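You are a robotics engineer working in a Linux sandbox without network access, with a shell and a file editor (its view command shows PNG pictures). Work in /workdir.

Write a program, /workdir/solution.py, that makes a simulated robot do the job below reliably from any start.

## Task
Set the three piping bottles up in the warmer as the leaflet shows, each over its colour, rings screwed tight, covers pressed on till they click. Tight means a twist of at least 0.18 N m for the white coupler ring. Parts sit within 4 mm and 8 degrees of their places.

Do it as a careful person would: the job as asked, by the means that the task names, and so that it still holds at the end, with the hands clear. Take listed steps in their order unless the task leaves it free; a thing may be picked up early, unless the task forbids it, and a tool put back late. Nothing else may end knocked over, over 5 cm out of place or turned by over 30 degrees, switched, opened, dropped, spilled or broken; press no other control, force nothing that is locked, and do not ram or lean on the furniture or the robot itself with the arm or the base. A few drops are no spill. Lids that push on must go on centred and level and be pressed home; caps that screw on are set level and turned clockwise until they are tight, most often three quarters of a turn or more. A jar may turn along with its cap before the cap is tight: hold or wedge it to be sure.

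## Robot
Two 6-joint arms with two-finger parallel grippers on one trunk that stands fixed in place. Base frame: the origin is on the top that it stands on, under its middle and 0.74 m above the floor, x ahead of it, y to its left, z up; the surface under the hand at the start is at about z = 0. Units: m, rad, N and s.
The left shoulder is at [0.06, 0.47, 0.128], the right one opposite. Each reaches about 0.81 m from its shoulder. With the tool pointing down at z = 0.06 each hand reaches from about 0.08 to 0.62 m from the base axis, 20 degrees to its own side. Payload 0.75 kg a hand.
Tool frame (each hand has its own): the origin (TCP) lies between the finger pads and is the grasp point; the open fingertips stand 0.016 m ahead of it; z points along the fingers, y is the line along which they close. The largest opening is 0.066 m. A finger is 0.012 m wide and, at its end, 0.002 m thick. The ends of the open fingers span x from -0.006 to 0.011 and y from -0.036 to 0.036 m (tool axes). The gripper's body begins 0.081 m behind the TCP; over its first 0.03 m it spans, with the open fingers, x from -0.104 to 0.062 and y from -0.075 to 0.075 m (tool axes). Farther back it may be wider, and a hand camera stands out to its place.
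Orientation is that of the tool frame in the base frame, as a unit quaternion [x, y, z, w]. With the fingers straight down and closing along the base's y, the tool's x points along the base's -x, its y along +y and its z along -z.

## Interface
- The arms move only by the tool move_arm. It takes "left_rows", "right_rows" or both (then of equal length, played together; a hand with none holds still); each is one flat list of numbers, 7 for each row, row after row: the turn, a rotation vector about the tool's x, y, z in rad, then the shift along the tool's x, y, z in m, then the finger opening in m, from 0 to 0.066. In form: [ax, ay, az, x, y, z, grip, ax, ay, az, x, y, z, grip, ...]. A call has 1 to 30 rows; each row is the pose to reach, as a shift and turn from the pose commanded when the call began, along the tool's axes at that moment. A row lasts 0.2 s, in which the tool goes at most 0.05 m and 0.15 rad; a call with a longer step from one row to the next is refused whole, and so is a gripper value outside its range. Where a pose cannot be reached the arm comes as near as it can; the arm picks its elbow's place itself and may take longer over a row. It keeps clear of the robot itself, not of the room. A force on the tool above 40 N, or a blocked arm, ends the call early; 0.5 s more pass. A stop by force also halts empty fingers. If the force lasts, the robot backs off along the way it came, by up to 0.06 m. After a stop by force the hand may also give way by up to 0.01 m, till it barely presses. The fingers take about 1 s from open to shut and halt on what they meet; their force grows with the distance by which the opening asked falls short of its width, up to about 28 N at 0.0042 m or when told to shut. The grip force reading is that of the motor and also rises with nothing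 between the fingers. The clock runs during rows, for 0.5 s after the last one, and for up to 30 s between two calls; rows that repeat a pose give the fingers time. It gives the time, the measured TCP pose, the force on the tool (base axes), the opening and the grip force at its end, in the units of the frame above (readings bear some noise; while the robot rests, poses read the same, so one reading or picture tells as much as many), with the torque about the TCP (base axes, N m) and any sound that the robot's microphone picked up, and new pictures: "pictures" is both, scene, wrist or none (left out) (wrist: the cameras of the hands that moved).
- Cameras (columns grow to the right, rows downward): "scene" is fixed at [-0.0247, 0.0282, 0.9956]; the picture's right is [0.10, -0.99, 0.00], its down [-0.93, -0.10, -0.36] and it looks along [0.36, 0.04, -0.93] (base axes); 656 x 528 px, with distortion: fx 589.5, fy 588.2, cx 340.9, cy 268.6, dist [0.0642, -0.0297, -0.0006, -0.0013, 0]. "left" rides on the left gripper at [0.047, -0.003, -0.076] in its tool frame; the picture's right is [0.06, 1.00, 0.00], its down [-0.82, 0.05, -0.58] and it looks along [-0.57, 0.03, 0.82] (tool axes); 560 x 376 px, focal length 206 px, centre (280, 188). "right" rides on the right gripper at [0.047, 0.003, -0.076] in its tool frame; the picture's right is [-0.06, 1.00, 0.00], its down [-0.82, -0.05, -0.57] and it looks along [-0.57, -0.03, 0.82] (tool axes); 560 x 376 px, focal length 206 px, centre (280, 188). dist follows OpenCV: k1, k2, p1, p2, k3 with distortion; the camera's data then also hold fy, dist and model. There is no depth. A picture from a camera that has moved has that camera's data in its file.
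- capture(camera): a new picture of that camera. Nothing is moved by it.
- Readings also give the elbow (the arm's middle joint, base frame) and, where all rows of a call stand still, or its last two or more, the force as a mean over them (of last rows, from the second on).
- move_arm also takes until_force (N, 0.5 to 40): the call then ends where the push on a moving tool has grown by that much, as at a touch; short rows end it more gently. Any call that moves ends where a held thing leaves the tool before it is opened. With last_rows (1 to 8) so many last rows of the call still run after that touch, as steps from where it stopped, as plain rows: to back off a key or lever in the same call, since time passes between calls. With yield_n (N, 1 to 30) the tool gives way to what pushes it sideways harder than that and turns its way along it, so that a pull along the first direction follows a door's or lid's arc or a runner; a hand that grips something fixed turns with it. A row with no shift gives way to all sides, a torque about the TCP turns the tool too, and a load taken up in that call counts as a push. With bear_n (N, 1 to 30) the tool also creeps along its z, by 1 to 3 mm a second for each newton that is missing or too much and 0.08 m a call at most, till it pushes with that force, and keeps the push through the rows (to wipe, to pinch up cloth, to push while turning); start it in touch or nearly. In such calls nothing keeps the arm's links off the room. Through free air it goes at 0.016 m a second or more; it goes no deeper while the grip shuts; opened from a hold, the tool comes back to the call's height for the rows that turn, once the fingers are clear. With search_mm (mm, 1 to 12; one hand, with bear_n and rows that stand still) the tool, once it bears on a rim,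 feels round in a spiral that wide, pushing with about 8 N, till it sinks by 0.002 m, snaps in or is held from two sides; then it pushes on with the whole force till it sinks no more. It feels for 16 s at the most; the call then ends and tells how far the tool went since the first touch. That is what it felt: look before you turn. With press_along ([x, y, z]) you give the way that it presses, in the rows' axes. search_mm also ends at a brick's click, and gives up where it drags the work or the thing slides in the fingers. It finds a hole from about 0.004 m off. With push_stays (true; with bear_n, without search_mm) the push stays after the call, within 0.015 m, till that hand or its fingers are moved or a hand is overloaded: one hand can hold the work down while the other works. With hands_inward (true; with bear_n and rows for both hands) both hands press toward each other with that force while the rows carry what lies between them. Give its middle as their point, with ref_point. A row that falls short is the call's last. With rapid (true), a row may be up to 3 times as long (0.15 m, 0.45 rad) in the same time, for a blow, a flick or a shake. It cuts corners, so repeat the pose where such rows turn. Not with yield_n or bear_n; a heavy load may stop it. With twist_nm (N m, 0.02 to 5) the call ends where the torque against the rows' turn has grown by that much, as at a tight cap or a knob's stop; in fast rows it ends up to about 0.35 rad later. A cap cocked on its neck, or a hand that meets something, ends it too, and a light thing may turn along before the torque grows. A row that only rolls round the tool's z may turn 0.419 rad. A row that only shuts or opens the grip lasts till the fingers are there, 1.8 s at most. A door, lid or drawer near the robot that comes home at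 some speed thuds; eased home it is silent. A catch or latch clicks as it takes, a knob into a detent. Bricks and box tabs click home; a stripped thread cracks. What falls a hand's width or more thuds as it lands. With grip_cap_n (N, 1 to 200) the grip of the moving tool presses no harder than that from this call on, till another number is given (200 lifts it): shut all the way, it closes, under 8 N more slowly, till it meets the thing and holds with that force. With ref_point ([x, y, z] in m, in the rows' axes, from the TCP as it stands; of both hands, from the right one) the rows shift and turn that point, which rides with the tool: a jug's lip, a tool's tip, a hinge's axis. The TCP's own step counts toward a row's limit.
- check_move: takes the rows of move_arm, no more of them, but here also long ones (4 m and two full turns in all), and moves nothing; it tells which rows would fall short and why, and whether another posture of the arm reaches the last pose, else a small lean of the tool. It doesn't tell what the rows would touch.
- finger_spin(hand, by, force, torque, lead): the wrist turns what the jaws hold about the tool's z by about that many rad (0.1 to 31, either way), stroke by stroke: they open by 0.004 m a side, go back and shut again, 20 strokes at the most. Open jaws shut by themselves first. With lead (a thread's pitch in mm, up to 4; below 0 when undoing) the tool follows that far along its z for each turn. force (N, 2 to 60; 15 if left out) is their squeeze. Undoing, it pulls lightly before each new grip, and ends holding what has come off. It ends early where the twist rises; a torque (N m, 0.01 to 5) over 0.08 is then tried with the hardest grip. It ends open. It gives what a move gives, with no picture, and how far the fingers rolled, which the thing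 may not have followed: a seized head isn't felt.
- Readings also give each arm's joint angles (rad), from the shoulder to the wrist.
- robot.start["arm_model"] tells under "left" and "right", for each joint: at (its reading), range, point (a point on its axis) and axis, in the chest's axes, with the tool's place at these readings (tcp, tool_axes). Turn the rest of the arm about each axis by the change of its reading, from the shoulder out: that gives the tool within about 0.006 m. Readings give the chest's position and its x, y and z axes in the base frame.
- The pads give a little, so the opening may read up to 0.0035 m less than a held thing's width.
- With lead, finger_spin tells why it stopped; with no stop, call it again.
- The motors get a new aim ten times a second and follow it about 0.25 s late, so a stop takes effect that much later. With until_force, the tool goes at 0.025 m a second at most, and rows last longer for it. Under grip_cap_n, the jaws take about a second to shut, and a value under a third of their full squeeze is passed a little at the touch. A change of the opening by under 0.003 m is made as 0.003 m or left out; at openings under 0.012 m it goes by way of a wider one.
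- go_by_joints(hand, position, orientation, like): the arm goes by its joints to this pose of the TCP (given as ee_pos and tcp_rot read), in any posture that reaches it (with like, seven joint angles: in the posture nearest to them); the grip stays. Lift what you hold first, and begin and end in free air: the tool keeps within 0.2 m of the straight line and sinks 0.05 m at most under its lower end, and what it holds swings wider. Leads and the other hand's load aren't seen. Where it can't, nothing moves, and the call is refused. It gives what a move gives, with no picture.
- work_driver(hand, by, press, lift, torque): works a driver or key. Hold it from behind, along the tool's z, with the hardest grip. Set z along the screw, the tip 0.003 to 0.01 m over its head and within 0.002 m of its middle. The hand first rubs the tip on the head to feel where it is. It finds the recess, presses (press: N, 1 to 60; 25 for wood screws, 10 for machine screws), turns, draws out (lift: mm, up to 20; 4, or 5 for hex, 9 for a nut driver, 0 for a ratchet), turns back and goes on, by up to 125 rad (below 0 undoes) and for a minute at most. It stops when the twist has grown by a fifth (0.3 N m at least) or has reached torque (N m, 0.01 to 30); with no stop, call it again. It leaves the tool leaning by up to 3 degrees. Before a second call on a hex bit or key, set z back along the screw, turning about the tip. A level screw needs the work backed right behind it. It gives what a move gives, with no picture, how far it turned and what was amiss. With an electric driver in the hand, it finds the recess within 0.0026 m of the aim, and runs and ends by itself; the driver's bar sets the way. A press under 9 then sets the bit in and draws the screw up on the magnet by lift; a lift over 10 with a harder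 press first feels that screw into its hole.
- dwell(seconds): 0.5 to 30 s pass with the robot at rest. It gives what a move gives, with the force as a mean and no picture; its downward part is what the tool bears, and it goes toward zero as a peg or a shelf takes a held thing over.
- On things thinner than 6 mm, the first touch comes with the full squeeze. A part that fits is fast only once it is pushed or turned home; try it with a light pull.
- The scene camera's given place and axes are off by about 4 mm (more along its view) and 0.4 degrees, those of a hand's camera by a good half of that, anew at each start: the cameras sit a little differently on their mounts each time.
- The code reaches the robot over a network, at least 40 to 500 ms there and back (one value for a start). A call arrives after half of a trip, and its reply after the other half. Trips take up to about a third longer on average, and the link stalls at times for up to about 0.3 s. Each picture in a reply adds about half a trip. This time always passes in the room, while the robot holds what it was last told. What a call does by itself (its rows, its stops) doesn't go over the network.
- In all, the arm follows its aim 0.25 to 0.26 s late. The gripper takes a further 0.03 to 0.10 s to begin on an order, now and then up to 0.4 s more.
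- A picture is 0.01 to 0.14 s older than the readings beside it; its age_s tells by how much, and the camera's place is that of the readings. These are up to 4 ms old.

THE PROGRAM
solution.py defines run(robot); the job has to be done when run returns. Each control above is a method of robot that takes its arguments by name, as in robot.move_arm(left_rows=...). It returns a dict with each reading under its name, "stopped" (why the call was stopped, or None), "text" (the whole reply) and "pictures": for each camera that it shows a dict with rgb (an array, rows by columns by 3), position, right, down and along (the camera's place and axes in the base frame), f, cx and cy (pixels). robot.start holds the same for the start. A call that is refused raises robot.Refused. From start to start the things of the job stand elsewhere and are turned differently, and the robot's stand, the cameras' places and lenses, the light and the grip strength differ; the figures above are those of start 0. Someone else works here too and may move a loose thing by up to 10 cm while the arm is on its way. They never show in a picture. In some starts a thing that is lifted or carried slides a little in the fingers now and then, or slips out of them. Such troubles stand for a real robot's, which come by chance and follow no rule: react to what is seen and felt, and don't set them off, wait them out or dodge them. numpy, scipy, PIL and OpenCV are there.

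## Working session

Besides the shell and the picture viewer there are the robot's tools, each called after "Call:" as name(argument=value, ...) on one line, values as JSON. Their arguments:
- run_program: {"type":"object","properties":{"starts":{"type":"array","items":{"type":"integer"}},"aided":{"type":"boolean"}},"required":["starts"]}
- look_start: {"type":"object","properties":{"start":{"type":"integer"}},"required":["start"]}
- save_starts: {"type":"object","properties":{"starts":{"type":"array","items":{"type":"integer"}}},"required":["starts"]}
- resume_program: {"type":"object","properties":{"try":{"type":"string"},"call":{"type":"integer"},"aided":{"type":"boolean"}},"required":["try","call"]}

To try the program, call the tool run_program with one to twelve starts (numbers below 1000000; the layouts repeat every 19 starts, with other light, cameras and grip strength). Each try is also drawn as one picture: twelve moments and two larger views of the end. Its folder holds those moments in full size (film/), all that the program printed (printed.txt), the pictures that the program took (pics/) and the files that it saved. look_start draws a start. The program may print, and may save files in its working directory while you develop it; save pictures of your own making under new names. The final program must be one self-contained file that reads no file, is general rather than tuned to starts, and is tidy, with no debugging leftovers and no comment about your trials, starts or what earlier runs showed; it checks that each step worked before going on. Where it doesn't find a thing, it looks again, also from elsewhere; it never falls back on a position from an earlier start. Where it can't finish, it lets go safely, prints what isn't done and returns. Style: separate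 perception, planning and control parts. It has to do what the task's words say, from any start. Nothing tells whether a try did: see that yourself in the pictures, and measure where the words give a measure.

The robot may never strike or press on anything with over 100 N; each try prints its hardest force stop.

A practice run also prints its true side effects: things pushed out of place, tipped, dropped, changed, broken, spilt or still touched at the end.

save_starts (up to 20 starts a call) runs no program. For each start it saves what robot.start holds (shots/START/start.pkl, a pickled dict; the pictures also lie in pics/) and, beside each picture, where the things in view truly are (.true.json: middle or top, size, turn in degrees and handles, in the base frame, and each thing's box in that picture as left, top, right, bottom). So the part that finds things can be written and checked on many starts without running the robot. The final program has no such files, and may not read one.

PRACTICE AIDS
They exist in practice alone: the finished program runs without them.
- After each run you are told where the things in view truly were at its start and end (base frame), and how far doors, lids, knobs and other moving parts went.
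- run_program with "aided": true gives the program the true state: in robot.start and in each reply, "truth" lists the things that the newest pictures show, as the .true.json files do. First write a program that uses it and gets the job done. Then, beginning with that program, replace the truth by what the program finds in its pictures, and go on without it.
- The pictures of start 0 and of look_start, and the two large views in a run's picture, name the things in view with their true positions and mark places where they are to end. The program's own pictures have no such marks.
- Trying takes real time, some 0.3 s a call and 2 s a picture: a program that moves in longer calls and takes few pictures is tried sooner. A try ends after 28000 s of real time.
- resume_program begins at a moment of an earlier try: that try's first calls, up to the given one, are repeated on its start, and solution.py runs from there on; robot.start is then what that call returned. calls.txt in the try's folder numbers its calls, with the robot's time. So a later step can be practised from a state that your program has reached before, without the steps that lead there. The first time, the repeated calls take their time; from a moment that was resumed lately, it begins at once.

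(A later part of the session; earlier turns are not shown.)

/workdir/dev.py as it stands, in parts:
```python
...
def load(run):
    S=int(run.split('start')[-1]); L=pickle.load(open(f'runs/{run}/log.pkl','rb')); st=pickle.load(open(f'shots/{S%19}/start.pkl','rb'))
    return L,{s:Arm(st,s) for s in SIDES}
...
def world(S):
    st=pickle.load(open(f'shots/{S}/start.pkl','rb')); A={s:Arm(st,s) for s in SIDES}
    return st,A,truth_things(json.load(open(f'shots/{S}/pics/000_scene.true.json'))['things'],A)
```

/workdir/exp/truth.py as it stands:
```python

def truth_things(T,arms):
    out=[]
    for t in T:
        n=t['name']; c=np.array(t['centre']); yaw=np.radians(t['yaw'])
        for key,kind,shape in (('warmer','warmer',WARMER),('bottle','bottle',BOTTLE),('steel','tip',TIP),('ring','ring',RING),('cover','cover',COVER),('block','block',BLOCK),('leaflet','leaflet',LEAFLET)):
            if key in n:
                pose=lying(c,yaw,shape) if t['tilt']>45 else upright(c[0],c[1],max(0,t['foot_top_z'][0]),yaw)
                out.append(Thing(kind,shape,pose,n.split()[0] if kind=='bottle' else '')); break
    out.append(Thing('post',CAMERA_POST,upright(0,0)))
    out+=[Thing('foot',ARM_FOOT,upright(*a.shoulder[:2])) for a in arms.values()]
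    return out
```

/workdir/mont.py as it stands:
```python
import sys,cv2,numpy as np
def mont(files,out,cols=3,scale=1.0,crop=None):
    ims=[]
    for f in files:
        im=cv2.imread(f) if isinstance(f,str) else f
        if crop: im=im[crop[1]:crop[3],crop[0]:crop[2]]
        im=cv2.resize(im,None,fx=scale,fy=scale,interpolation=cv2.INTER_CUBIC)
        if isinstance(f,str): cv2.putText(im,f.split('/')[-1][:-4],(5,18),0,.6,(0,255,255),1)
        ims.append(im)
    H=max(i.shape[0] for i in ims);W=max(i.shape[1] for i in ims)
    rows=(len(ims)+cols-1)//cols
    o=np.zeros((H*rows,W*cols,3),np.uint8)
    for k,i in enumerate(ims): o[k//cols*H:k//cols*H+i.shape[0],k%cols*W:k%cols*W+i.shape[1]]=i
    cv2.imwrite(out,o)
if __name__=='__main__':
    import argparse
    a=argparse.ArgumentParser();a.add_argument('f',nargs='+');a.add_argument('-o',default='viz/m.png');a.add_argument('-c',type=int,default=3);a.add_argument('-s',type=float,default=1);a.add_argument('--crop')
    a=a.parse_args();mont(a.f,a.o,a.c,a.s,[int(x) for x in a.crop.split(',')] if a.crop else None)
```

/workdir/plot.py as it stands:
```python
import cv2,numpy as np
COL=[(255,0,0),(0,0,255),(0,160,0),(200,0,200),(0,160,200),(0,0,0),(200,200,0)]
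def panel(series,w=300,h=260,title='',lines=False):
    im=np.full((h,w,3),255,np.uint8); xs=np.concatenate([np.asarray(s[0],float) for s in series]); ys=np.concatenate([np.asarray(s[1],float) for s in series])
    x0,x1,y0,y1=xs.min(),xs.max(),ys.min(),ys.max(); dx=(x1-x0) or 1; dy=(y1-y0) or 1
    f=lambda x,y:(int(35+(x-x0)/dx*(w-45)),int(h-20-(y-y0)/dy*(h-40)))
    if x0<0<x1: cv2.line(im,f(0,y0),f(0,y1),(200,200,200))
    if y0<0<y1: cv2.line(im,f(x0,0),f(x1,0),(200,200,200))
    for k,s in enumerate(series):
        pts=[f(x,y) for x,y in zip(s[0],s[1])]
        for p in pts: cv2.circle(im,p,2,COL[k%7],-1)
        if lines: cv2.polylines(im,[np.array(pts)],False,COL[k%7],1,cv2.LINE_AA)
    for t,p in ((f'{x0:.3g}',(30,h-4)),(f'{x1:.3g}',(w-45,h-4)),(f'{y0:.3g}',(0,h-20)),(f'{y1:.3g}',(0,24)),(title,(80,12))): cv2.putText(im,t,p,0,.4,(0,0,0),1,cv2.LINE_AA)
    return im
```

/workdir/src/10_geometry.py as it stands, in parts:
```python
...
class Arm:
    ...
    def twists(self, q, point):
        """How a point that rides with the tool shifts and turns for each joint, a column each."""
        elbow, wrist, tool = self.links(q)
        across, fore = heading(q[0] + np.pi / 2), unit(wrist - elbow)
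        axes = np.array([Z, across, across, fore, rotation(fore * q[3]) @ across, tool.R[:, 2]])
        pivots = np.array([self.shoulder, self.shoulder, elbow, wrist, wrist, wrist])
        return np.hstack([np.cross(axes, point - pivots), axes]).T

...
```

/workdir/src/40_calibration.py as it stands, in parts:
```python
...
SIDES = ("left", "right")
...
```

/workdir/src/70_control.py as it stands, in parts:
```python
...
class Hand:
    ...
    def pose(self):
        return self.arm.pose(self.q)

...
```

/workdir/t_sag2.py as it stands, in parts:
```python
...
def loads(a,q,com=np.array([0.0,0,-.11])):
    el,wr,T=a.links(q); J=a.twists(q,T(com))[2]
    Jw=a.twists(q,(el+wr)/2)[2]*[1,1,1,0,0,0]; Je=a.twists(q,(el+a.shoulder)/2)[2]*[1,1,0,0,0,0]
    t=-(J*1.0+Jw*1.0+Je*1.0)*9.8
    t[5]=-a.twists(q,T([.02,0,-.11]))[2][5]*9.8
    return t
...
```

View /workdir/viz/m.png

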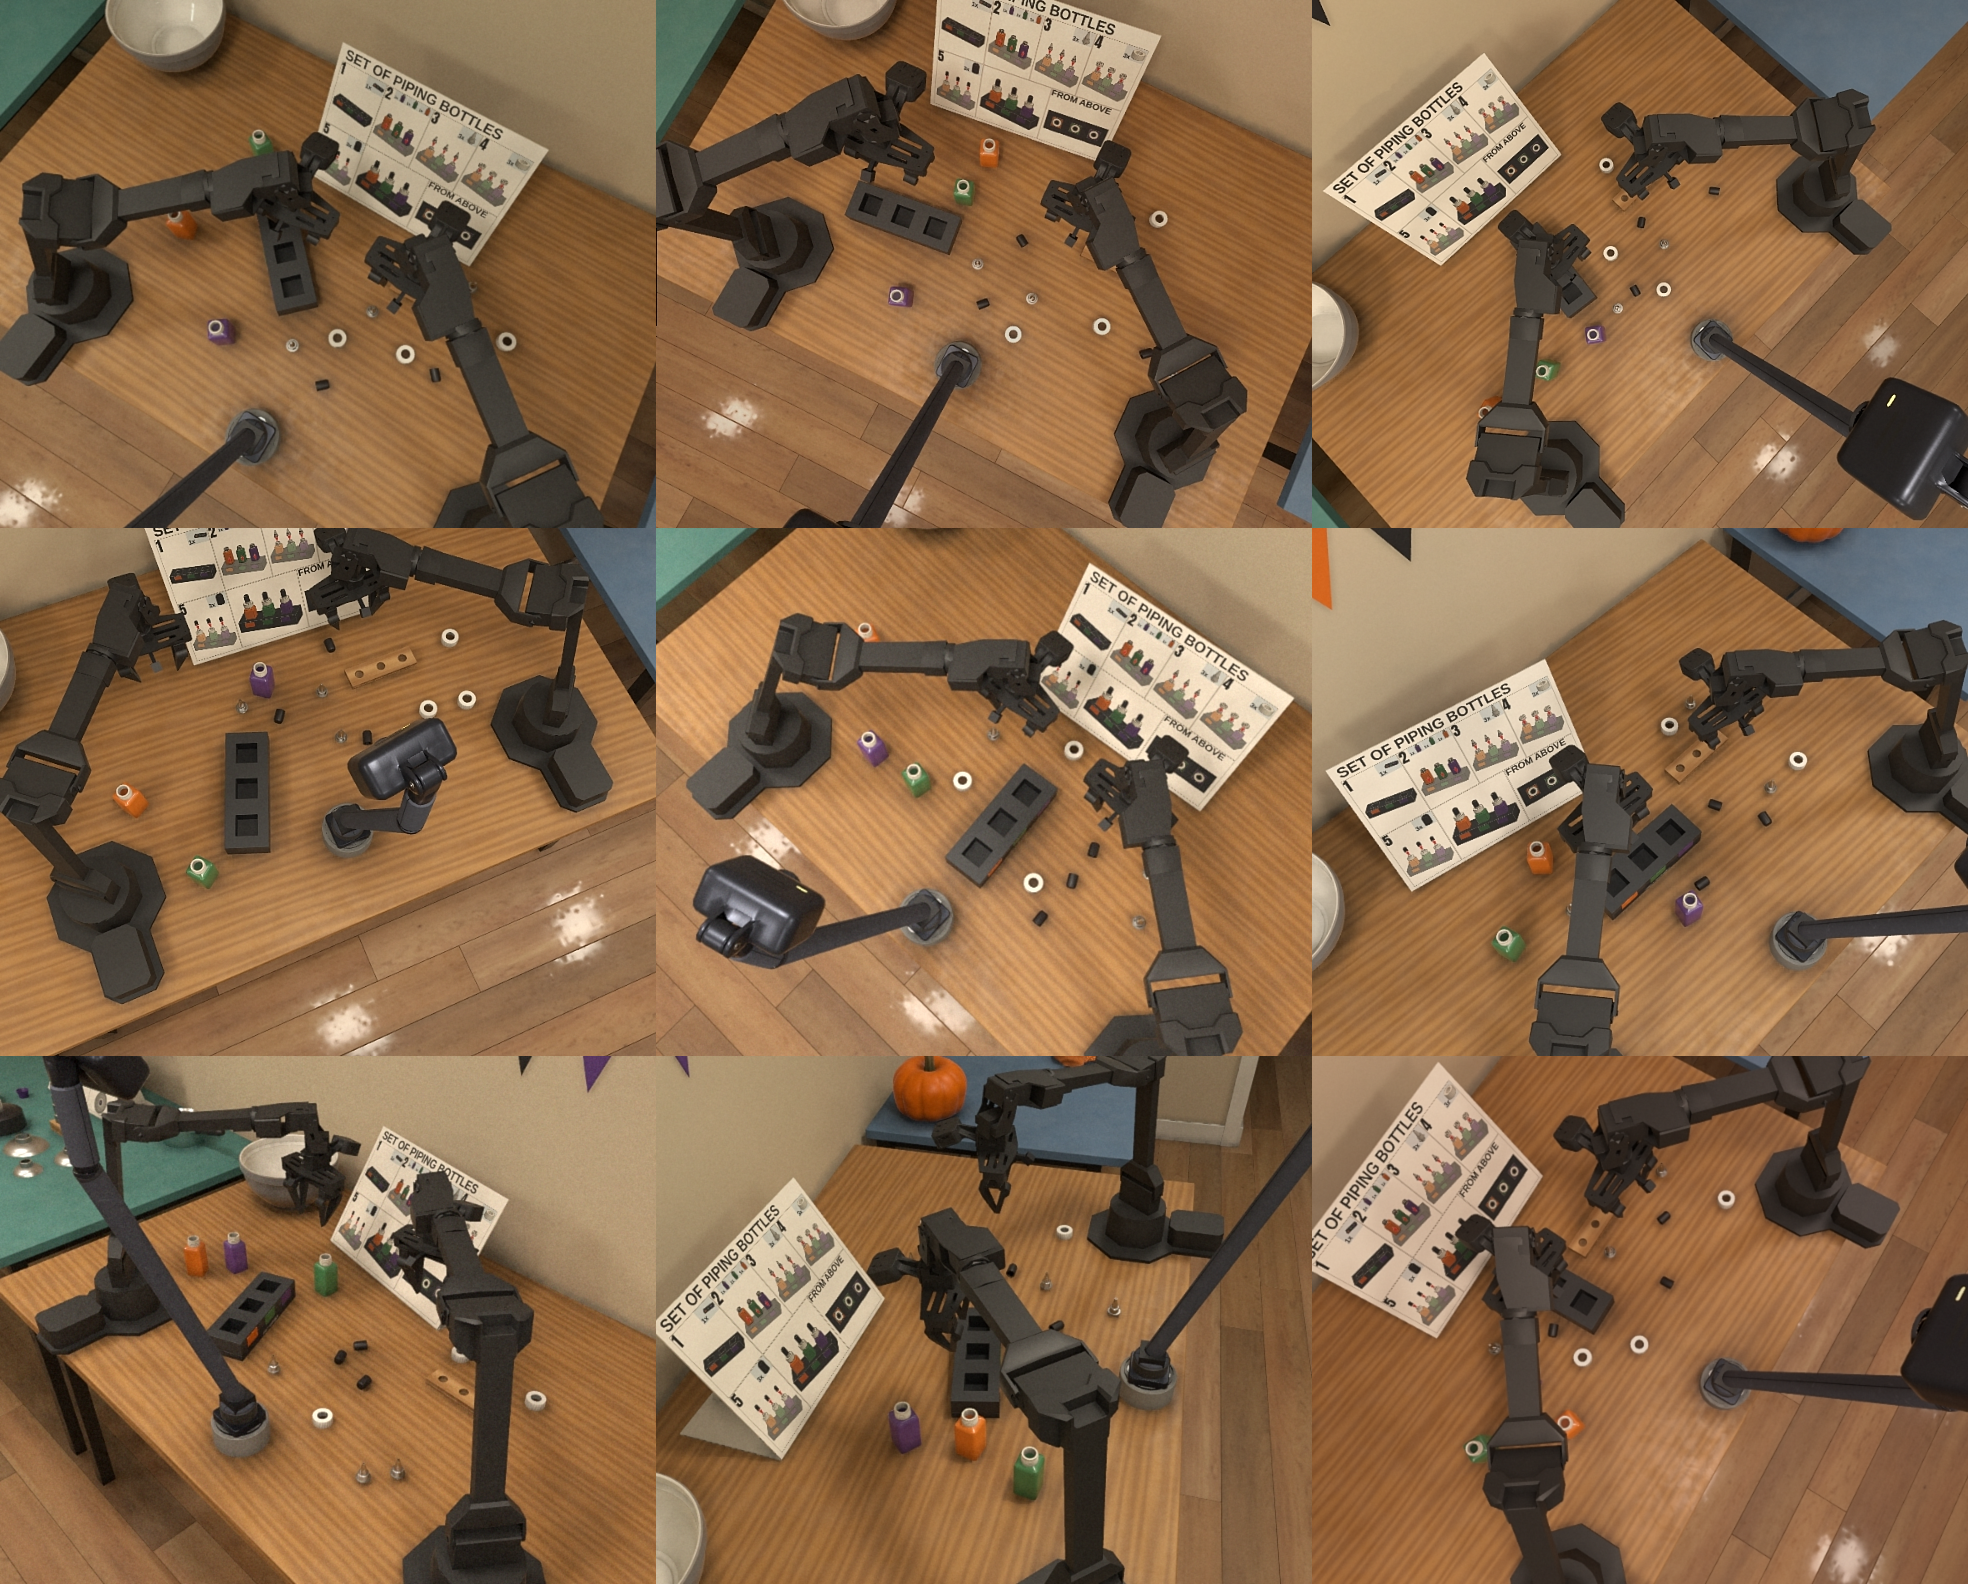

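```bash
cd /workdir; cat > t_ff.py <<'E'
from dev import *
from t_sag2 import loads
import os
rows=[]
for run in ['012_start4','013_start4','014_start4']+[f'015_start{S}' for S in (4,10,15,9,13)]:
    L,A=load(run)
    for s in SIDES:
        E=[e for e in L if e['side']==s and e.get('previous') is not None]
        for e in E:
            c0,r0,ch=e['previous']; a=A[s]
            rows.append(dict(run=run,s=s,tag=e['tag'],c0=c0,r0=r0,ch=np.array(ch),r1=e['raw'],t0=loads(a,r0),t1=loads(a,e['raw']),stopped=e['rep']['stopped'],F=e['rep'][s+'_contact_force'],gap=e['rep'][s+'_finger_gap']))
pickle.dump(rows,open('ff.pkl','wb'))
np.set_printoptions(precision=0)
acc={}
for r in rows:
    if r['run'] in('015_start10','014_start4'):
        k=r['run'],r['s']
        d=(r['ch'][-1]-r['c0'])-(r['r1']-r['r0']); acc[k]=acc.get(k,0)+d
        P=np.vstack([r['c0'],r['ch']]); D=np.diff(P,axis=0); last=np.array([next((x for x in D[::-1,j] if abs(x)>.002),0) for j in range(6)])
        if r['s']=='left' and (r['run']=='014_start4' or np.random.rand()<.5): print(r['run'][:3],r['tag'][:12].ljust(12),(r['ch'][-1]-r['c0'])*1e3,np.sign(last),'acc lag',acc[k]*1e3)
E
python3 t_ff.py
```

```text
014 travel<go<ta [-280.  576. -326. -744.  103. 1841.] [-1.  1.  1.  1. -1.  1.] acc lag [  3.  22.  18. -11.  -4.   8.]
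014 glide<take   [  1.  50.  32. -24. -63.  51.] [ 0.  1.  1. -1. -1.  1.] acc lag [  3.  20.  22. -20.  -6.  10.]
014 glide<take   [  1.  39.  13. -14. -35.  36.] [ 0.  1.  1. -1. -1.  1.] acc lag [  2.  26.  19. -18.  -6.  10.]
014 grip<take    [0. 0. 0. 0. 0. 0.] [0 0 0 0 0 0] acc lag [-1. 24. 19. -9. -8.  6.]
014 glide<take   [   0. -115.  -51.   14.  102.  -97.] [ 0. -1. -1.  1.  1. -1.] acc lag [ -3. -11.   8. -11.   2.   7.]
014 travel<go    [  -29.  -225.   -11.  1328.   497. -1228.] [-1.  1.  1. -1. -1. -1.] acc lag [-1. 19. 24. -9. -9.  1.]
014 glide<hover  [ 11. -26.  16. -12. -22.  -6.] [ 1. -1.  1. -1. -1. -1.] acc lag [ 4. -5. 23. -7. -8.  6.]
014 glide<hover  [ -1.  41.  43. -11. -48. -39.] [ 0.  1.  1. -1. -1. -1.] acc lag [ 3. 22. 19. -9. -6.  0.]
014 glide<hover  [ -9.   8. -20.  10.  14.  -1.] [-1.  1. -1.  1.  1.  0.] acc lag [-1. 19.  7. -5. -0.  2.]
014 glide<hover  [  9. -23.   1.   2.  -9.   9.] [ 1. -1.  0.  0. -1.  1.] acc lag [  0.  -4.  14.  -3. -10.   3.]
014 glide        [  0.  41.  45. -15. -45. -31.] [ 0.  1.  1. -1. -1. -1.] acc lag [ 0. 17. 23. -9. -5.  2.]
014              [ 0.  2.  4. -1. -5. -3.] [ 0.  1.  1.  0. -1. -1.] acc lag [  0.  19.  23. -10.  -6.   0.]
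014              [ 0.  2.  3. -1. -5. -3.] [ 0.  1.  1.  0. -1. -1.] acc lag [  0.  21.  21. -11.  -6.   1.]
014              [ 0.  2.  3. -1. -5. -3.] [ 0.  1.  1.  0. -1. -1.] acc lag [ 0. 19. 23. -9. -7.  1.]
014              [ 0.  2.  3. -1. -5. -3.] [ 0.  1.  1.  0. -1. -1.] acc lag [  0.  19.  20. -10.  -6.   2.]
014              [ 0.  2.  3. -1. -5. -3.] [ 0.  1.  1.  0. -1. -1.] acc lag [  2.  22.  23. -15. -11.   2.]
014              [ 0.  2.  3. -1. -5. -3.] [ 0.  1.  1.  0. -1. -1.] acc lag [  2.  24.  26. -16. -15.  -1.]
014              [ 0.  2.  3. -1. -5. -3.] [ 0.  1.  1.  0. -1. -1.] acc lag [  2.  26.  29. -17. -20.  -0.]
014              [ 0.  2.  3. -1. -5. -3.] [ 0.  1.  1.  0. -1. -1.] acc lag [  4.  29.  26. -20. -20.  -2.]
014 grip         [0. 0. 0. 0. 0. 0.] [0 0 0 0 0 0] acc lag [  6.  29.  26. -22. -20.  -2.]
014 glide        [   0.  -78. -122.   42.  145.   91.] [ 0. -1. -1.  1.  1.  1.] acc lag [-3. -2.  6. -4.  2.  4.]
014 travel<go    [2238. -591.  261. -572. -204. -845.] [ 1. -1.  1. -1. -1. -1.] acc lag [-18. -15.   6.  10.  -6. -13.]
014 travel<go    [-2123.   113.   138.    20.  -239.   -13.] [-1.  1.  1.  1. -1.  0.] acc lag [-17.  -6.   7.   4.   5.  -5.]
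014 glide        [ -1. -17.  73.  -5. -79.  12.] [ 0. -1.  1. -1. -1.  1.] acc lag [-18. -23.  14.  -1.  -4.  -3.]
014 glide        [ 10.  -7.  34.  -6. -42.   4.] [ 1. -1.  1. -1. -1.  1.] acc lag [-15. -20.  13.   3.  -3.  -6.]
014 glide        [ -9.  29. -21.   9.  13. -11.] [-1.  1. -1.  1.  1. -1.] acc lag [-19.  -3.   2.   5.   1. -12.]
014              [ -0.   6.  21.   0. -27.  -1.] [ 0.  1.  1.  0. -1.  0.] acc lag [-17.  -4.  16.   5.  -7. -10.]
014              [ 0.  2.  5.  0. -7. -0.] [ 0.  0.  1.  0. -1.  0.] acc lag [-17.  -3.  14.   5.  -5. -10.]
014              [ 0.  2.  5.  0. -7. -0.] [ 0.  0.  1.  0. -1.  0.] acc lag [-17.  -3.  16.   5.  -7. -11.]
014              [ 0.  2.  5.  0. -7. -0.] [ 0.  0.  1.  0. -1.  0.] acc lag [-17.  -2.  21.   5. -11. -11.]
014              [ 0.  2.  5.  0. -7. -0.] [ 0.  0.  1.  0. -1.  0.] acc lag [-17.   3.  22.   4. -11. -11.]
014              [ 0.  2.  5.  0. -7. -0.] [ 0.  0.  1.  0. -1.  0.] acc lag [-17.   7.  25.   4. -13. -11.]
014              [ 0.  2.  5.  0. -7. -0.] [ 0.  0.  1.  0. -1.  0.] acc lag [-17.  10.  25.   5. -15.  -9.]
014 glide        [   0.  -58. -166.   -0.  187.    1.] [ 0. -1. -1.  0.  1.  0.] acc lag [-17. -20.  -1.   4.   3. -12.]
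015 grip         [0. 0. 0. 0. 0. 0.] [0 0 0 0 0 0] acc lag [ 2.  0.  3.  0. -1.  0.]
015 travel<go    [-109.   30.  280.  404. -352. -413.] [-1.  1.  1.  1. -1. -1.] acc lag [ 1.  9.  8.  4. -8. -8.]
015 travel<go    [ 113.  -67.   17. -151.  -29.  318.] [ 1. -1.  1. -1. -1.  1.] acc lag [ -0. -13.  -4.  -3.   6.   4.]
015 travel<go    [  35.  181. -199.  -10.  121.  193.] [ 1.  1. -1. -1.  1.  1.] acc lag [-0.  7. -9.  3.  3.  1.]
015 travel<go    [  20.  105. -237.  -32.  168.  244.] [ 1.  1. -1. -1.  1.  1.] acc lag [  6.   9. -10.  -6.   8.   6.]
015 travel<go    [ 150. -287.  498. -178. -541. -523.] [ 1. -1.  1. -1. -1. -1.] acc lag [ 0. -9. -3.  3.  2. -4.]
015 travel<go    [ 335.  368. -548. -588.  460. -652.] [ 1.  1. -1. -1.  1. -1.] acc lag [ -2.   6. -11.   5.   5.  -8.]
015 travel<go    [ 234. -119.  204. -345.    4.  244.] [ 1. -1.  1. -1.  0.  1.] acc lag [ -7. -19.   1.   9.   0.  -6.]
015 travel<go    [ 101.  219. -283.  -75.  304. -489.] [ 1.  1. -1. -1.  1. -1.] acc lag [ -1.   9. -21.  12.  11. -18.]
015 travel<go    [-213.  -17. -125.  354.  -77. -680.] [-1. -1. -1.  1. -1. -1.] acc lag [ -4. -20. -15.  18.  -4. -18.]
015 travel<go    [ 194.  -41.  113. -294.   -2. 2348.] [ 1. -1.  1. -1.  0.  1.] acc lag [  3. -35.  17.  -6.  -9.  19.]
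015 travel<go    [-407.  290. -568.  789.  490.  562.] [-1.  1. -1.  1.  1.  1.] acc lag [ 5. -4. -3. -9. -4. 19.]
015 travel<go    [  78.  360. -828. -231.  545.  239.] [ 1.  1. -1. -1.  1.  1.] acc lag [  6.  10. -31. -15.  10.  20.]
015 travel<go    [-240.  255. -268.  379.  270.  254.] [-1.  1. -1.  1.  1.  1.] acc lag [  3.  12. -36.  -9.  15.  27.]
015 travel<go    [  90.   87.    8.  -78.  -20. -300.] [ 1.  1.  1. -1. -1. -1.] acc lag [  8.   6. -10. -18.  -1.  18.]
015 travel<go    [ 137.  410. -434. -289.  336.  197.] [ 1.  1. -1. -1.  1.  1.] acc lag [  2.  11. -40. -10.  16.  15.]
015 travel<go    [ -534.  -823.  1316.  1324. -1242.  -818.] [-1. -1.  1.  1. -1. -1.] acc lag [  2.  -7. -21.   1.   3.   4.]
015 travel<go    [ 2207.  -196.  -472.  -736.  1314. -1622.] [ 1. -1. -1. -1.  1. -1.] acc lag [-18. -32. -55.  23.  22. -21.]
```

```bash
cd /workdir; cat > t_ff2.py <<'E'
from dev import *
rows=pickle.load(open('ff.pkl','rb'))
st={}; D=[[] for _ in range(6)]
for r in rows:
    k=r['run'],r['s']; P=np.vstack([r['c0'],r['ch']]); s0=st.get(k,np.zeros(6)); s=s0.copy()
    for j in range(6):
        x=s0[j]*[.004,.015,.008,.004,.004,.004][j]; f=[.004,.015,.008,.004,.004,.004][j]
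        for d in np.diff(P[:,j]): x=np.clip(x+d,-f,f)
        s[j]=x/f
    st[k]=s if not r['stopped'] else np.zeros(6)
    if r['stopped'] or not r['tag'] or abs(r['F'][2])>6: continue
    d=(r['ch'][-1]-r['c0'])-(r['r1']-r['r0']); big=np.abs(r['ch'][-1]-r['c0']).max()
    for j in range(6):
        if abs(s[j])>.99 and abs(s0[j])>.99: D[j].append((d[j],s[j],s0[j],r['t1'][j],r['t0'][j],big,hash(k)%1000,int(r['run'].split('start')[1]),r['s']=='left'))
for j in range(6):
    a=np.array(D[j])
    for name,m in (('small',a[:,5]<.25),('big',a[:,5]>=.25)):
        b=a[m]; Xm=np.c_[b[:,1]-b[:,2],b[:,1]*abs(b[:,3])-b[:,2]*abs(b[:,4]),b[:,3]-b[:,4]]
        if j in(0,5): Xm=Xm[:,:1]
        c=np.linalg.lstsq(Xm,b[:,0],rcond=None)[0]; c0=np.linalg.lstsq(Xm[:,:1],b[:,0],rcond=None)[0]
        print('q%d'%(j+1),name,len(b),c*1e3,'rms %.1f'%((b[:,0]-Xm@c).std()*1e3),'const',c0*1e3,'rms %.1f'%((b[:,0]-Xm[:,:1]@c0).std()*1e3))
    print('   per start',[(int(S),round(np.linalg.lstsq((a[m,1]-a[m,2])[:,None],a[m,0],rcond=None)[0][0]*1e3,1)) for S in np.unique(a[:,7]) for l in (1,0) for m in [(a[:,7]==S)&(a[:,8]==l)]])
E
python3 t_ff2.py
```

```text
q1 small 99 [1.03] rms 2.8 const [1.03] rms 2.8
q1 big 318 [0.14] rms 4.8 const [0.14] rms 4.8
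   per start [(4, np.float64(0.8)), (4, np.float64(0.1)), (9, np.float64(1.2)), (9, np.float64(0.4)), (10, np.float64(0.2)), (10, np.float64(0.0)), (13, np.float64(0.7)), (13, np.float64(-1.0)), (15, np.float64(0.1)), (15, np.float64(-0.6))]
q2 small 98 [ 6.83  0.79 -1.97] rms 4.3 const [13.04] rms 4.7
q2 big 320 [ 6.06  0.7  -1.09] rms 8.0 const [10.83] rms 8.7
   per start [(4, np.float64(9.6)), (4, np.float64(12.5)), (9, np.float64(10.2)), (9, np.float64(9.8)), (10, np.float64(11.9)), (10, np.float64(13.2)), (13, np.float64(10.6)), (13, np.float64(11.6)), (15, np.float64(11.3)), (15, np.float64(9.9))]
q3 small 118 [ 6.43  0.19 -2.08] rms 5.8 const [7.29] rms 5.8
q3 big 321 [-6.05  2.47 -5.69] rms 9.9 const [4.78] rms 10.0
   per start [(4, np.float64(6.7)), (4, np.float64(3.2)), (9, np.float64(4.7)), (9, np.float64(6.0)), (10, np.float64(7.0)), (10, np.float64(5.0)), (13, np.float64(4.0)), (13, np.float64(5.4)), (15, np.float64(5.4)), (15, np.float64(3.5))]
q4 small 91 [1.62 3.55 8.44] rms 4.8 const [2.55] rms 4.9
q4 big 317 [ 1.93  0.35 11.09] rms 7.5 const [0.72] rms 8.0
   per start [(4, np.float64(0.9)), (4, np.float64(3.1)), (9, np.float64(2.2)), (9, np.float64(1.3)), (10, np.float64(1.8)), (10, np.float64(0.6)), (13, np.float64(0.9)), (13, np.float64(0.8)), (15, np.float64(-0.3)), (15, np.float64(-0.6))]
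q5 small 121 [ 4.51 -4.99 -9.93] rms 5.3 const [3.65] rms 5.4
q5 big 317 [2.83 0.1  2.85] rms 6.7 const [2.71] rms 6.7
   per start [(4, np.float64(4.6)), (4, np.float64(1.8)), (9, np.float64(3.6)), (9, np.float64(3.5)), (10, np.float64(4.5)), (10, np.float64(1.9)), (13, np.float64(1.6)), (13, np.float64(1.9)), (15, np.float64(3.0)), (15, np.float64(1.4))]
q6 small 116 [2.73] rms 5.1 const [2.73] rms 5.1
q6 big 323 [3.45] rms 7.8 const [3.45] rms 7.8
   per start [(4, np.float64(3.2)), (4, np.float64(3.2)), (9, np.float64(2.8)), (9, np.float64(2.8)), (10, np.float64(5.2)), (10, np.float64(3.0)), (13, np.float64(3.1)), (13, np.float64(3.3)), (15, np.float64(3.6)), (15, np.float64(2.9))]
```

```bash
cd /workdir; cat > t_ff3.py <<'E'
from dev import *
from scipy.optimize import least_squares
rows=pickle.load(open('ff.pkl','rb')); A=world(4)[1]
for r in rows:
    r['J']=A[r['s']].twists(r['r1'],A[r['s']].pose(r['r1']).p); r['d']=(r['ch'][-1]-r['c0'])-(r['r1']-r['r0']); r['D']=np.diff(np.vstack([r['c0'],r['ch']]),axis=0)
    r['use']=not(r['stopped'] or not r['tag'] or abs(r['F'][2])>5 or r['tag'].startswith('grip'))
    r['big']=np.abs(r['ch'][-1]-r['c0']).max()>.25
def errs(x):
    st={}; out=[]
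    for r in rows:
        k=r['run'],r['s']; l0=st.get(k,np.zeros(6)); l=l0.copy(); f=x[:6]+np.r_[0,x[6],x[7],x[8],x[8],0]*np.abs(r['t1'])
        for d in r['D']: l=np.clip(l+d,-f,f)
        st[k]=l if not r['stopped'] else np.zeros(6)
        if r['use']: out.append(np.r_[r['J']@(r['d']-(l-l0)-np.r_[0,x[9],x[10],x[11],x[11],0]*(r['t1']-r['t0'])),r['big']])
    return np.array(out)
def res(x):
    e=errs(x*1e-3); return (e[:,:6]*[1e3,1e3,1e3,200,200,200]*np.where(e[:,6:]>0,.25,1)).ravel()
x0=np.array([4,12,8,3.5,4,4,0,0,0,0,0,0.])
def show(x):
    e=errs(x*1e-3); print(x,'small',np.sqrt((e[e[:,6]==0,:6]**2).mean(0))*1e3,'big',np.sqrt((e[e[:,6]>0,:6]**2).mean(0))*1e3,(e[:,6]==0).sum())
show(x0)
for free in ([0,1,2,3,4,5],[0,1,2,3,4,5,6],list(range(12))):
    def full(y): x=x0.copy(); x[free]=y; return x
    o=least_squares(lambda y:res(full(y)),x0[free],loss='soft_l1',diff_step=.02,x_scale=1); show(full(o.x))
E
python3 t_ff3.py
```

```text
[ 4.  12.   8.   3.5  4.   4.   0.   0.   0.   0.   0.   0. ] small [1.73 1.18 2.3  4.94 4.38 4.77] big [ 2.26  1.81  3.71 10.64  6.73  6.26] 100
[ 1.05 12.81  6.6   2.36  2.88  2.59  0.    0.    0.    0.    0.    0.  ] small [1.15 0.91 2.11 4.78 4.14 3.57] big [ 1.47  1.47  3.62 10.27  6.01  4.81] 100
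[1.03 3.77 7.16 2.18 3.19 2.38 1.09 0.   0.   0.   0.   0.  ] small [1.14 0.9  1.6  4.17 3.66 3.6 ] big [ 1.47  1.51  3.39 10.43  5.46  4.83] 100
[ 1.03  3.89  8.52  1.98  2.86  2.43  1.1  -0.37  1.18 -1.16 -4.02  0.85] small [1.14 0.88 1.54 4.15 3.61 3.6 ] big [ 1.46  1.47  3.4  10.97  5.34  4.84] 100
```

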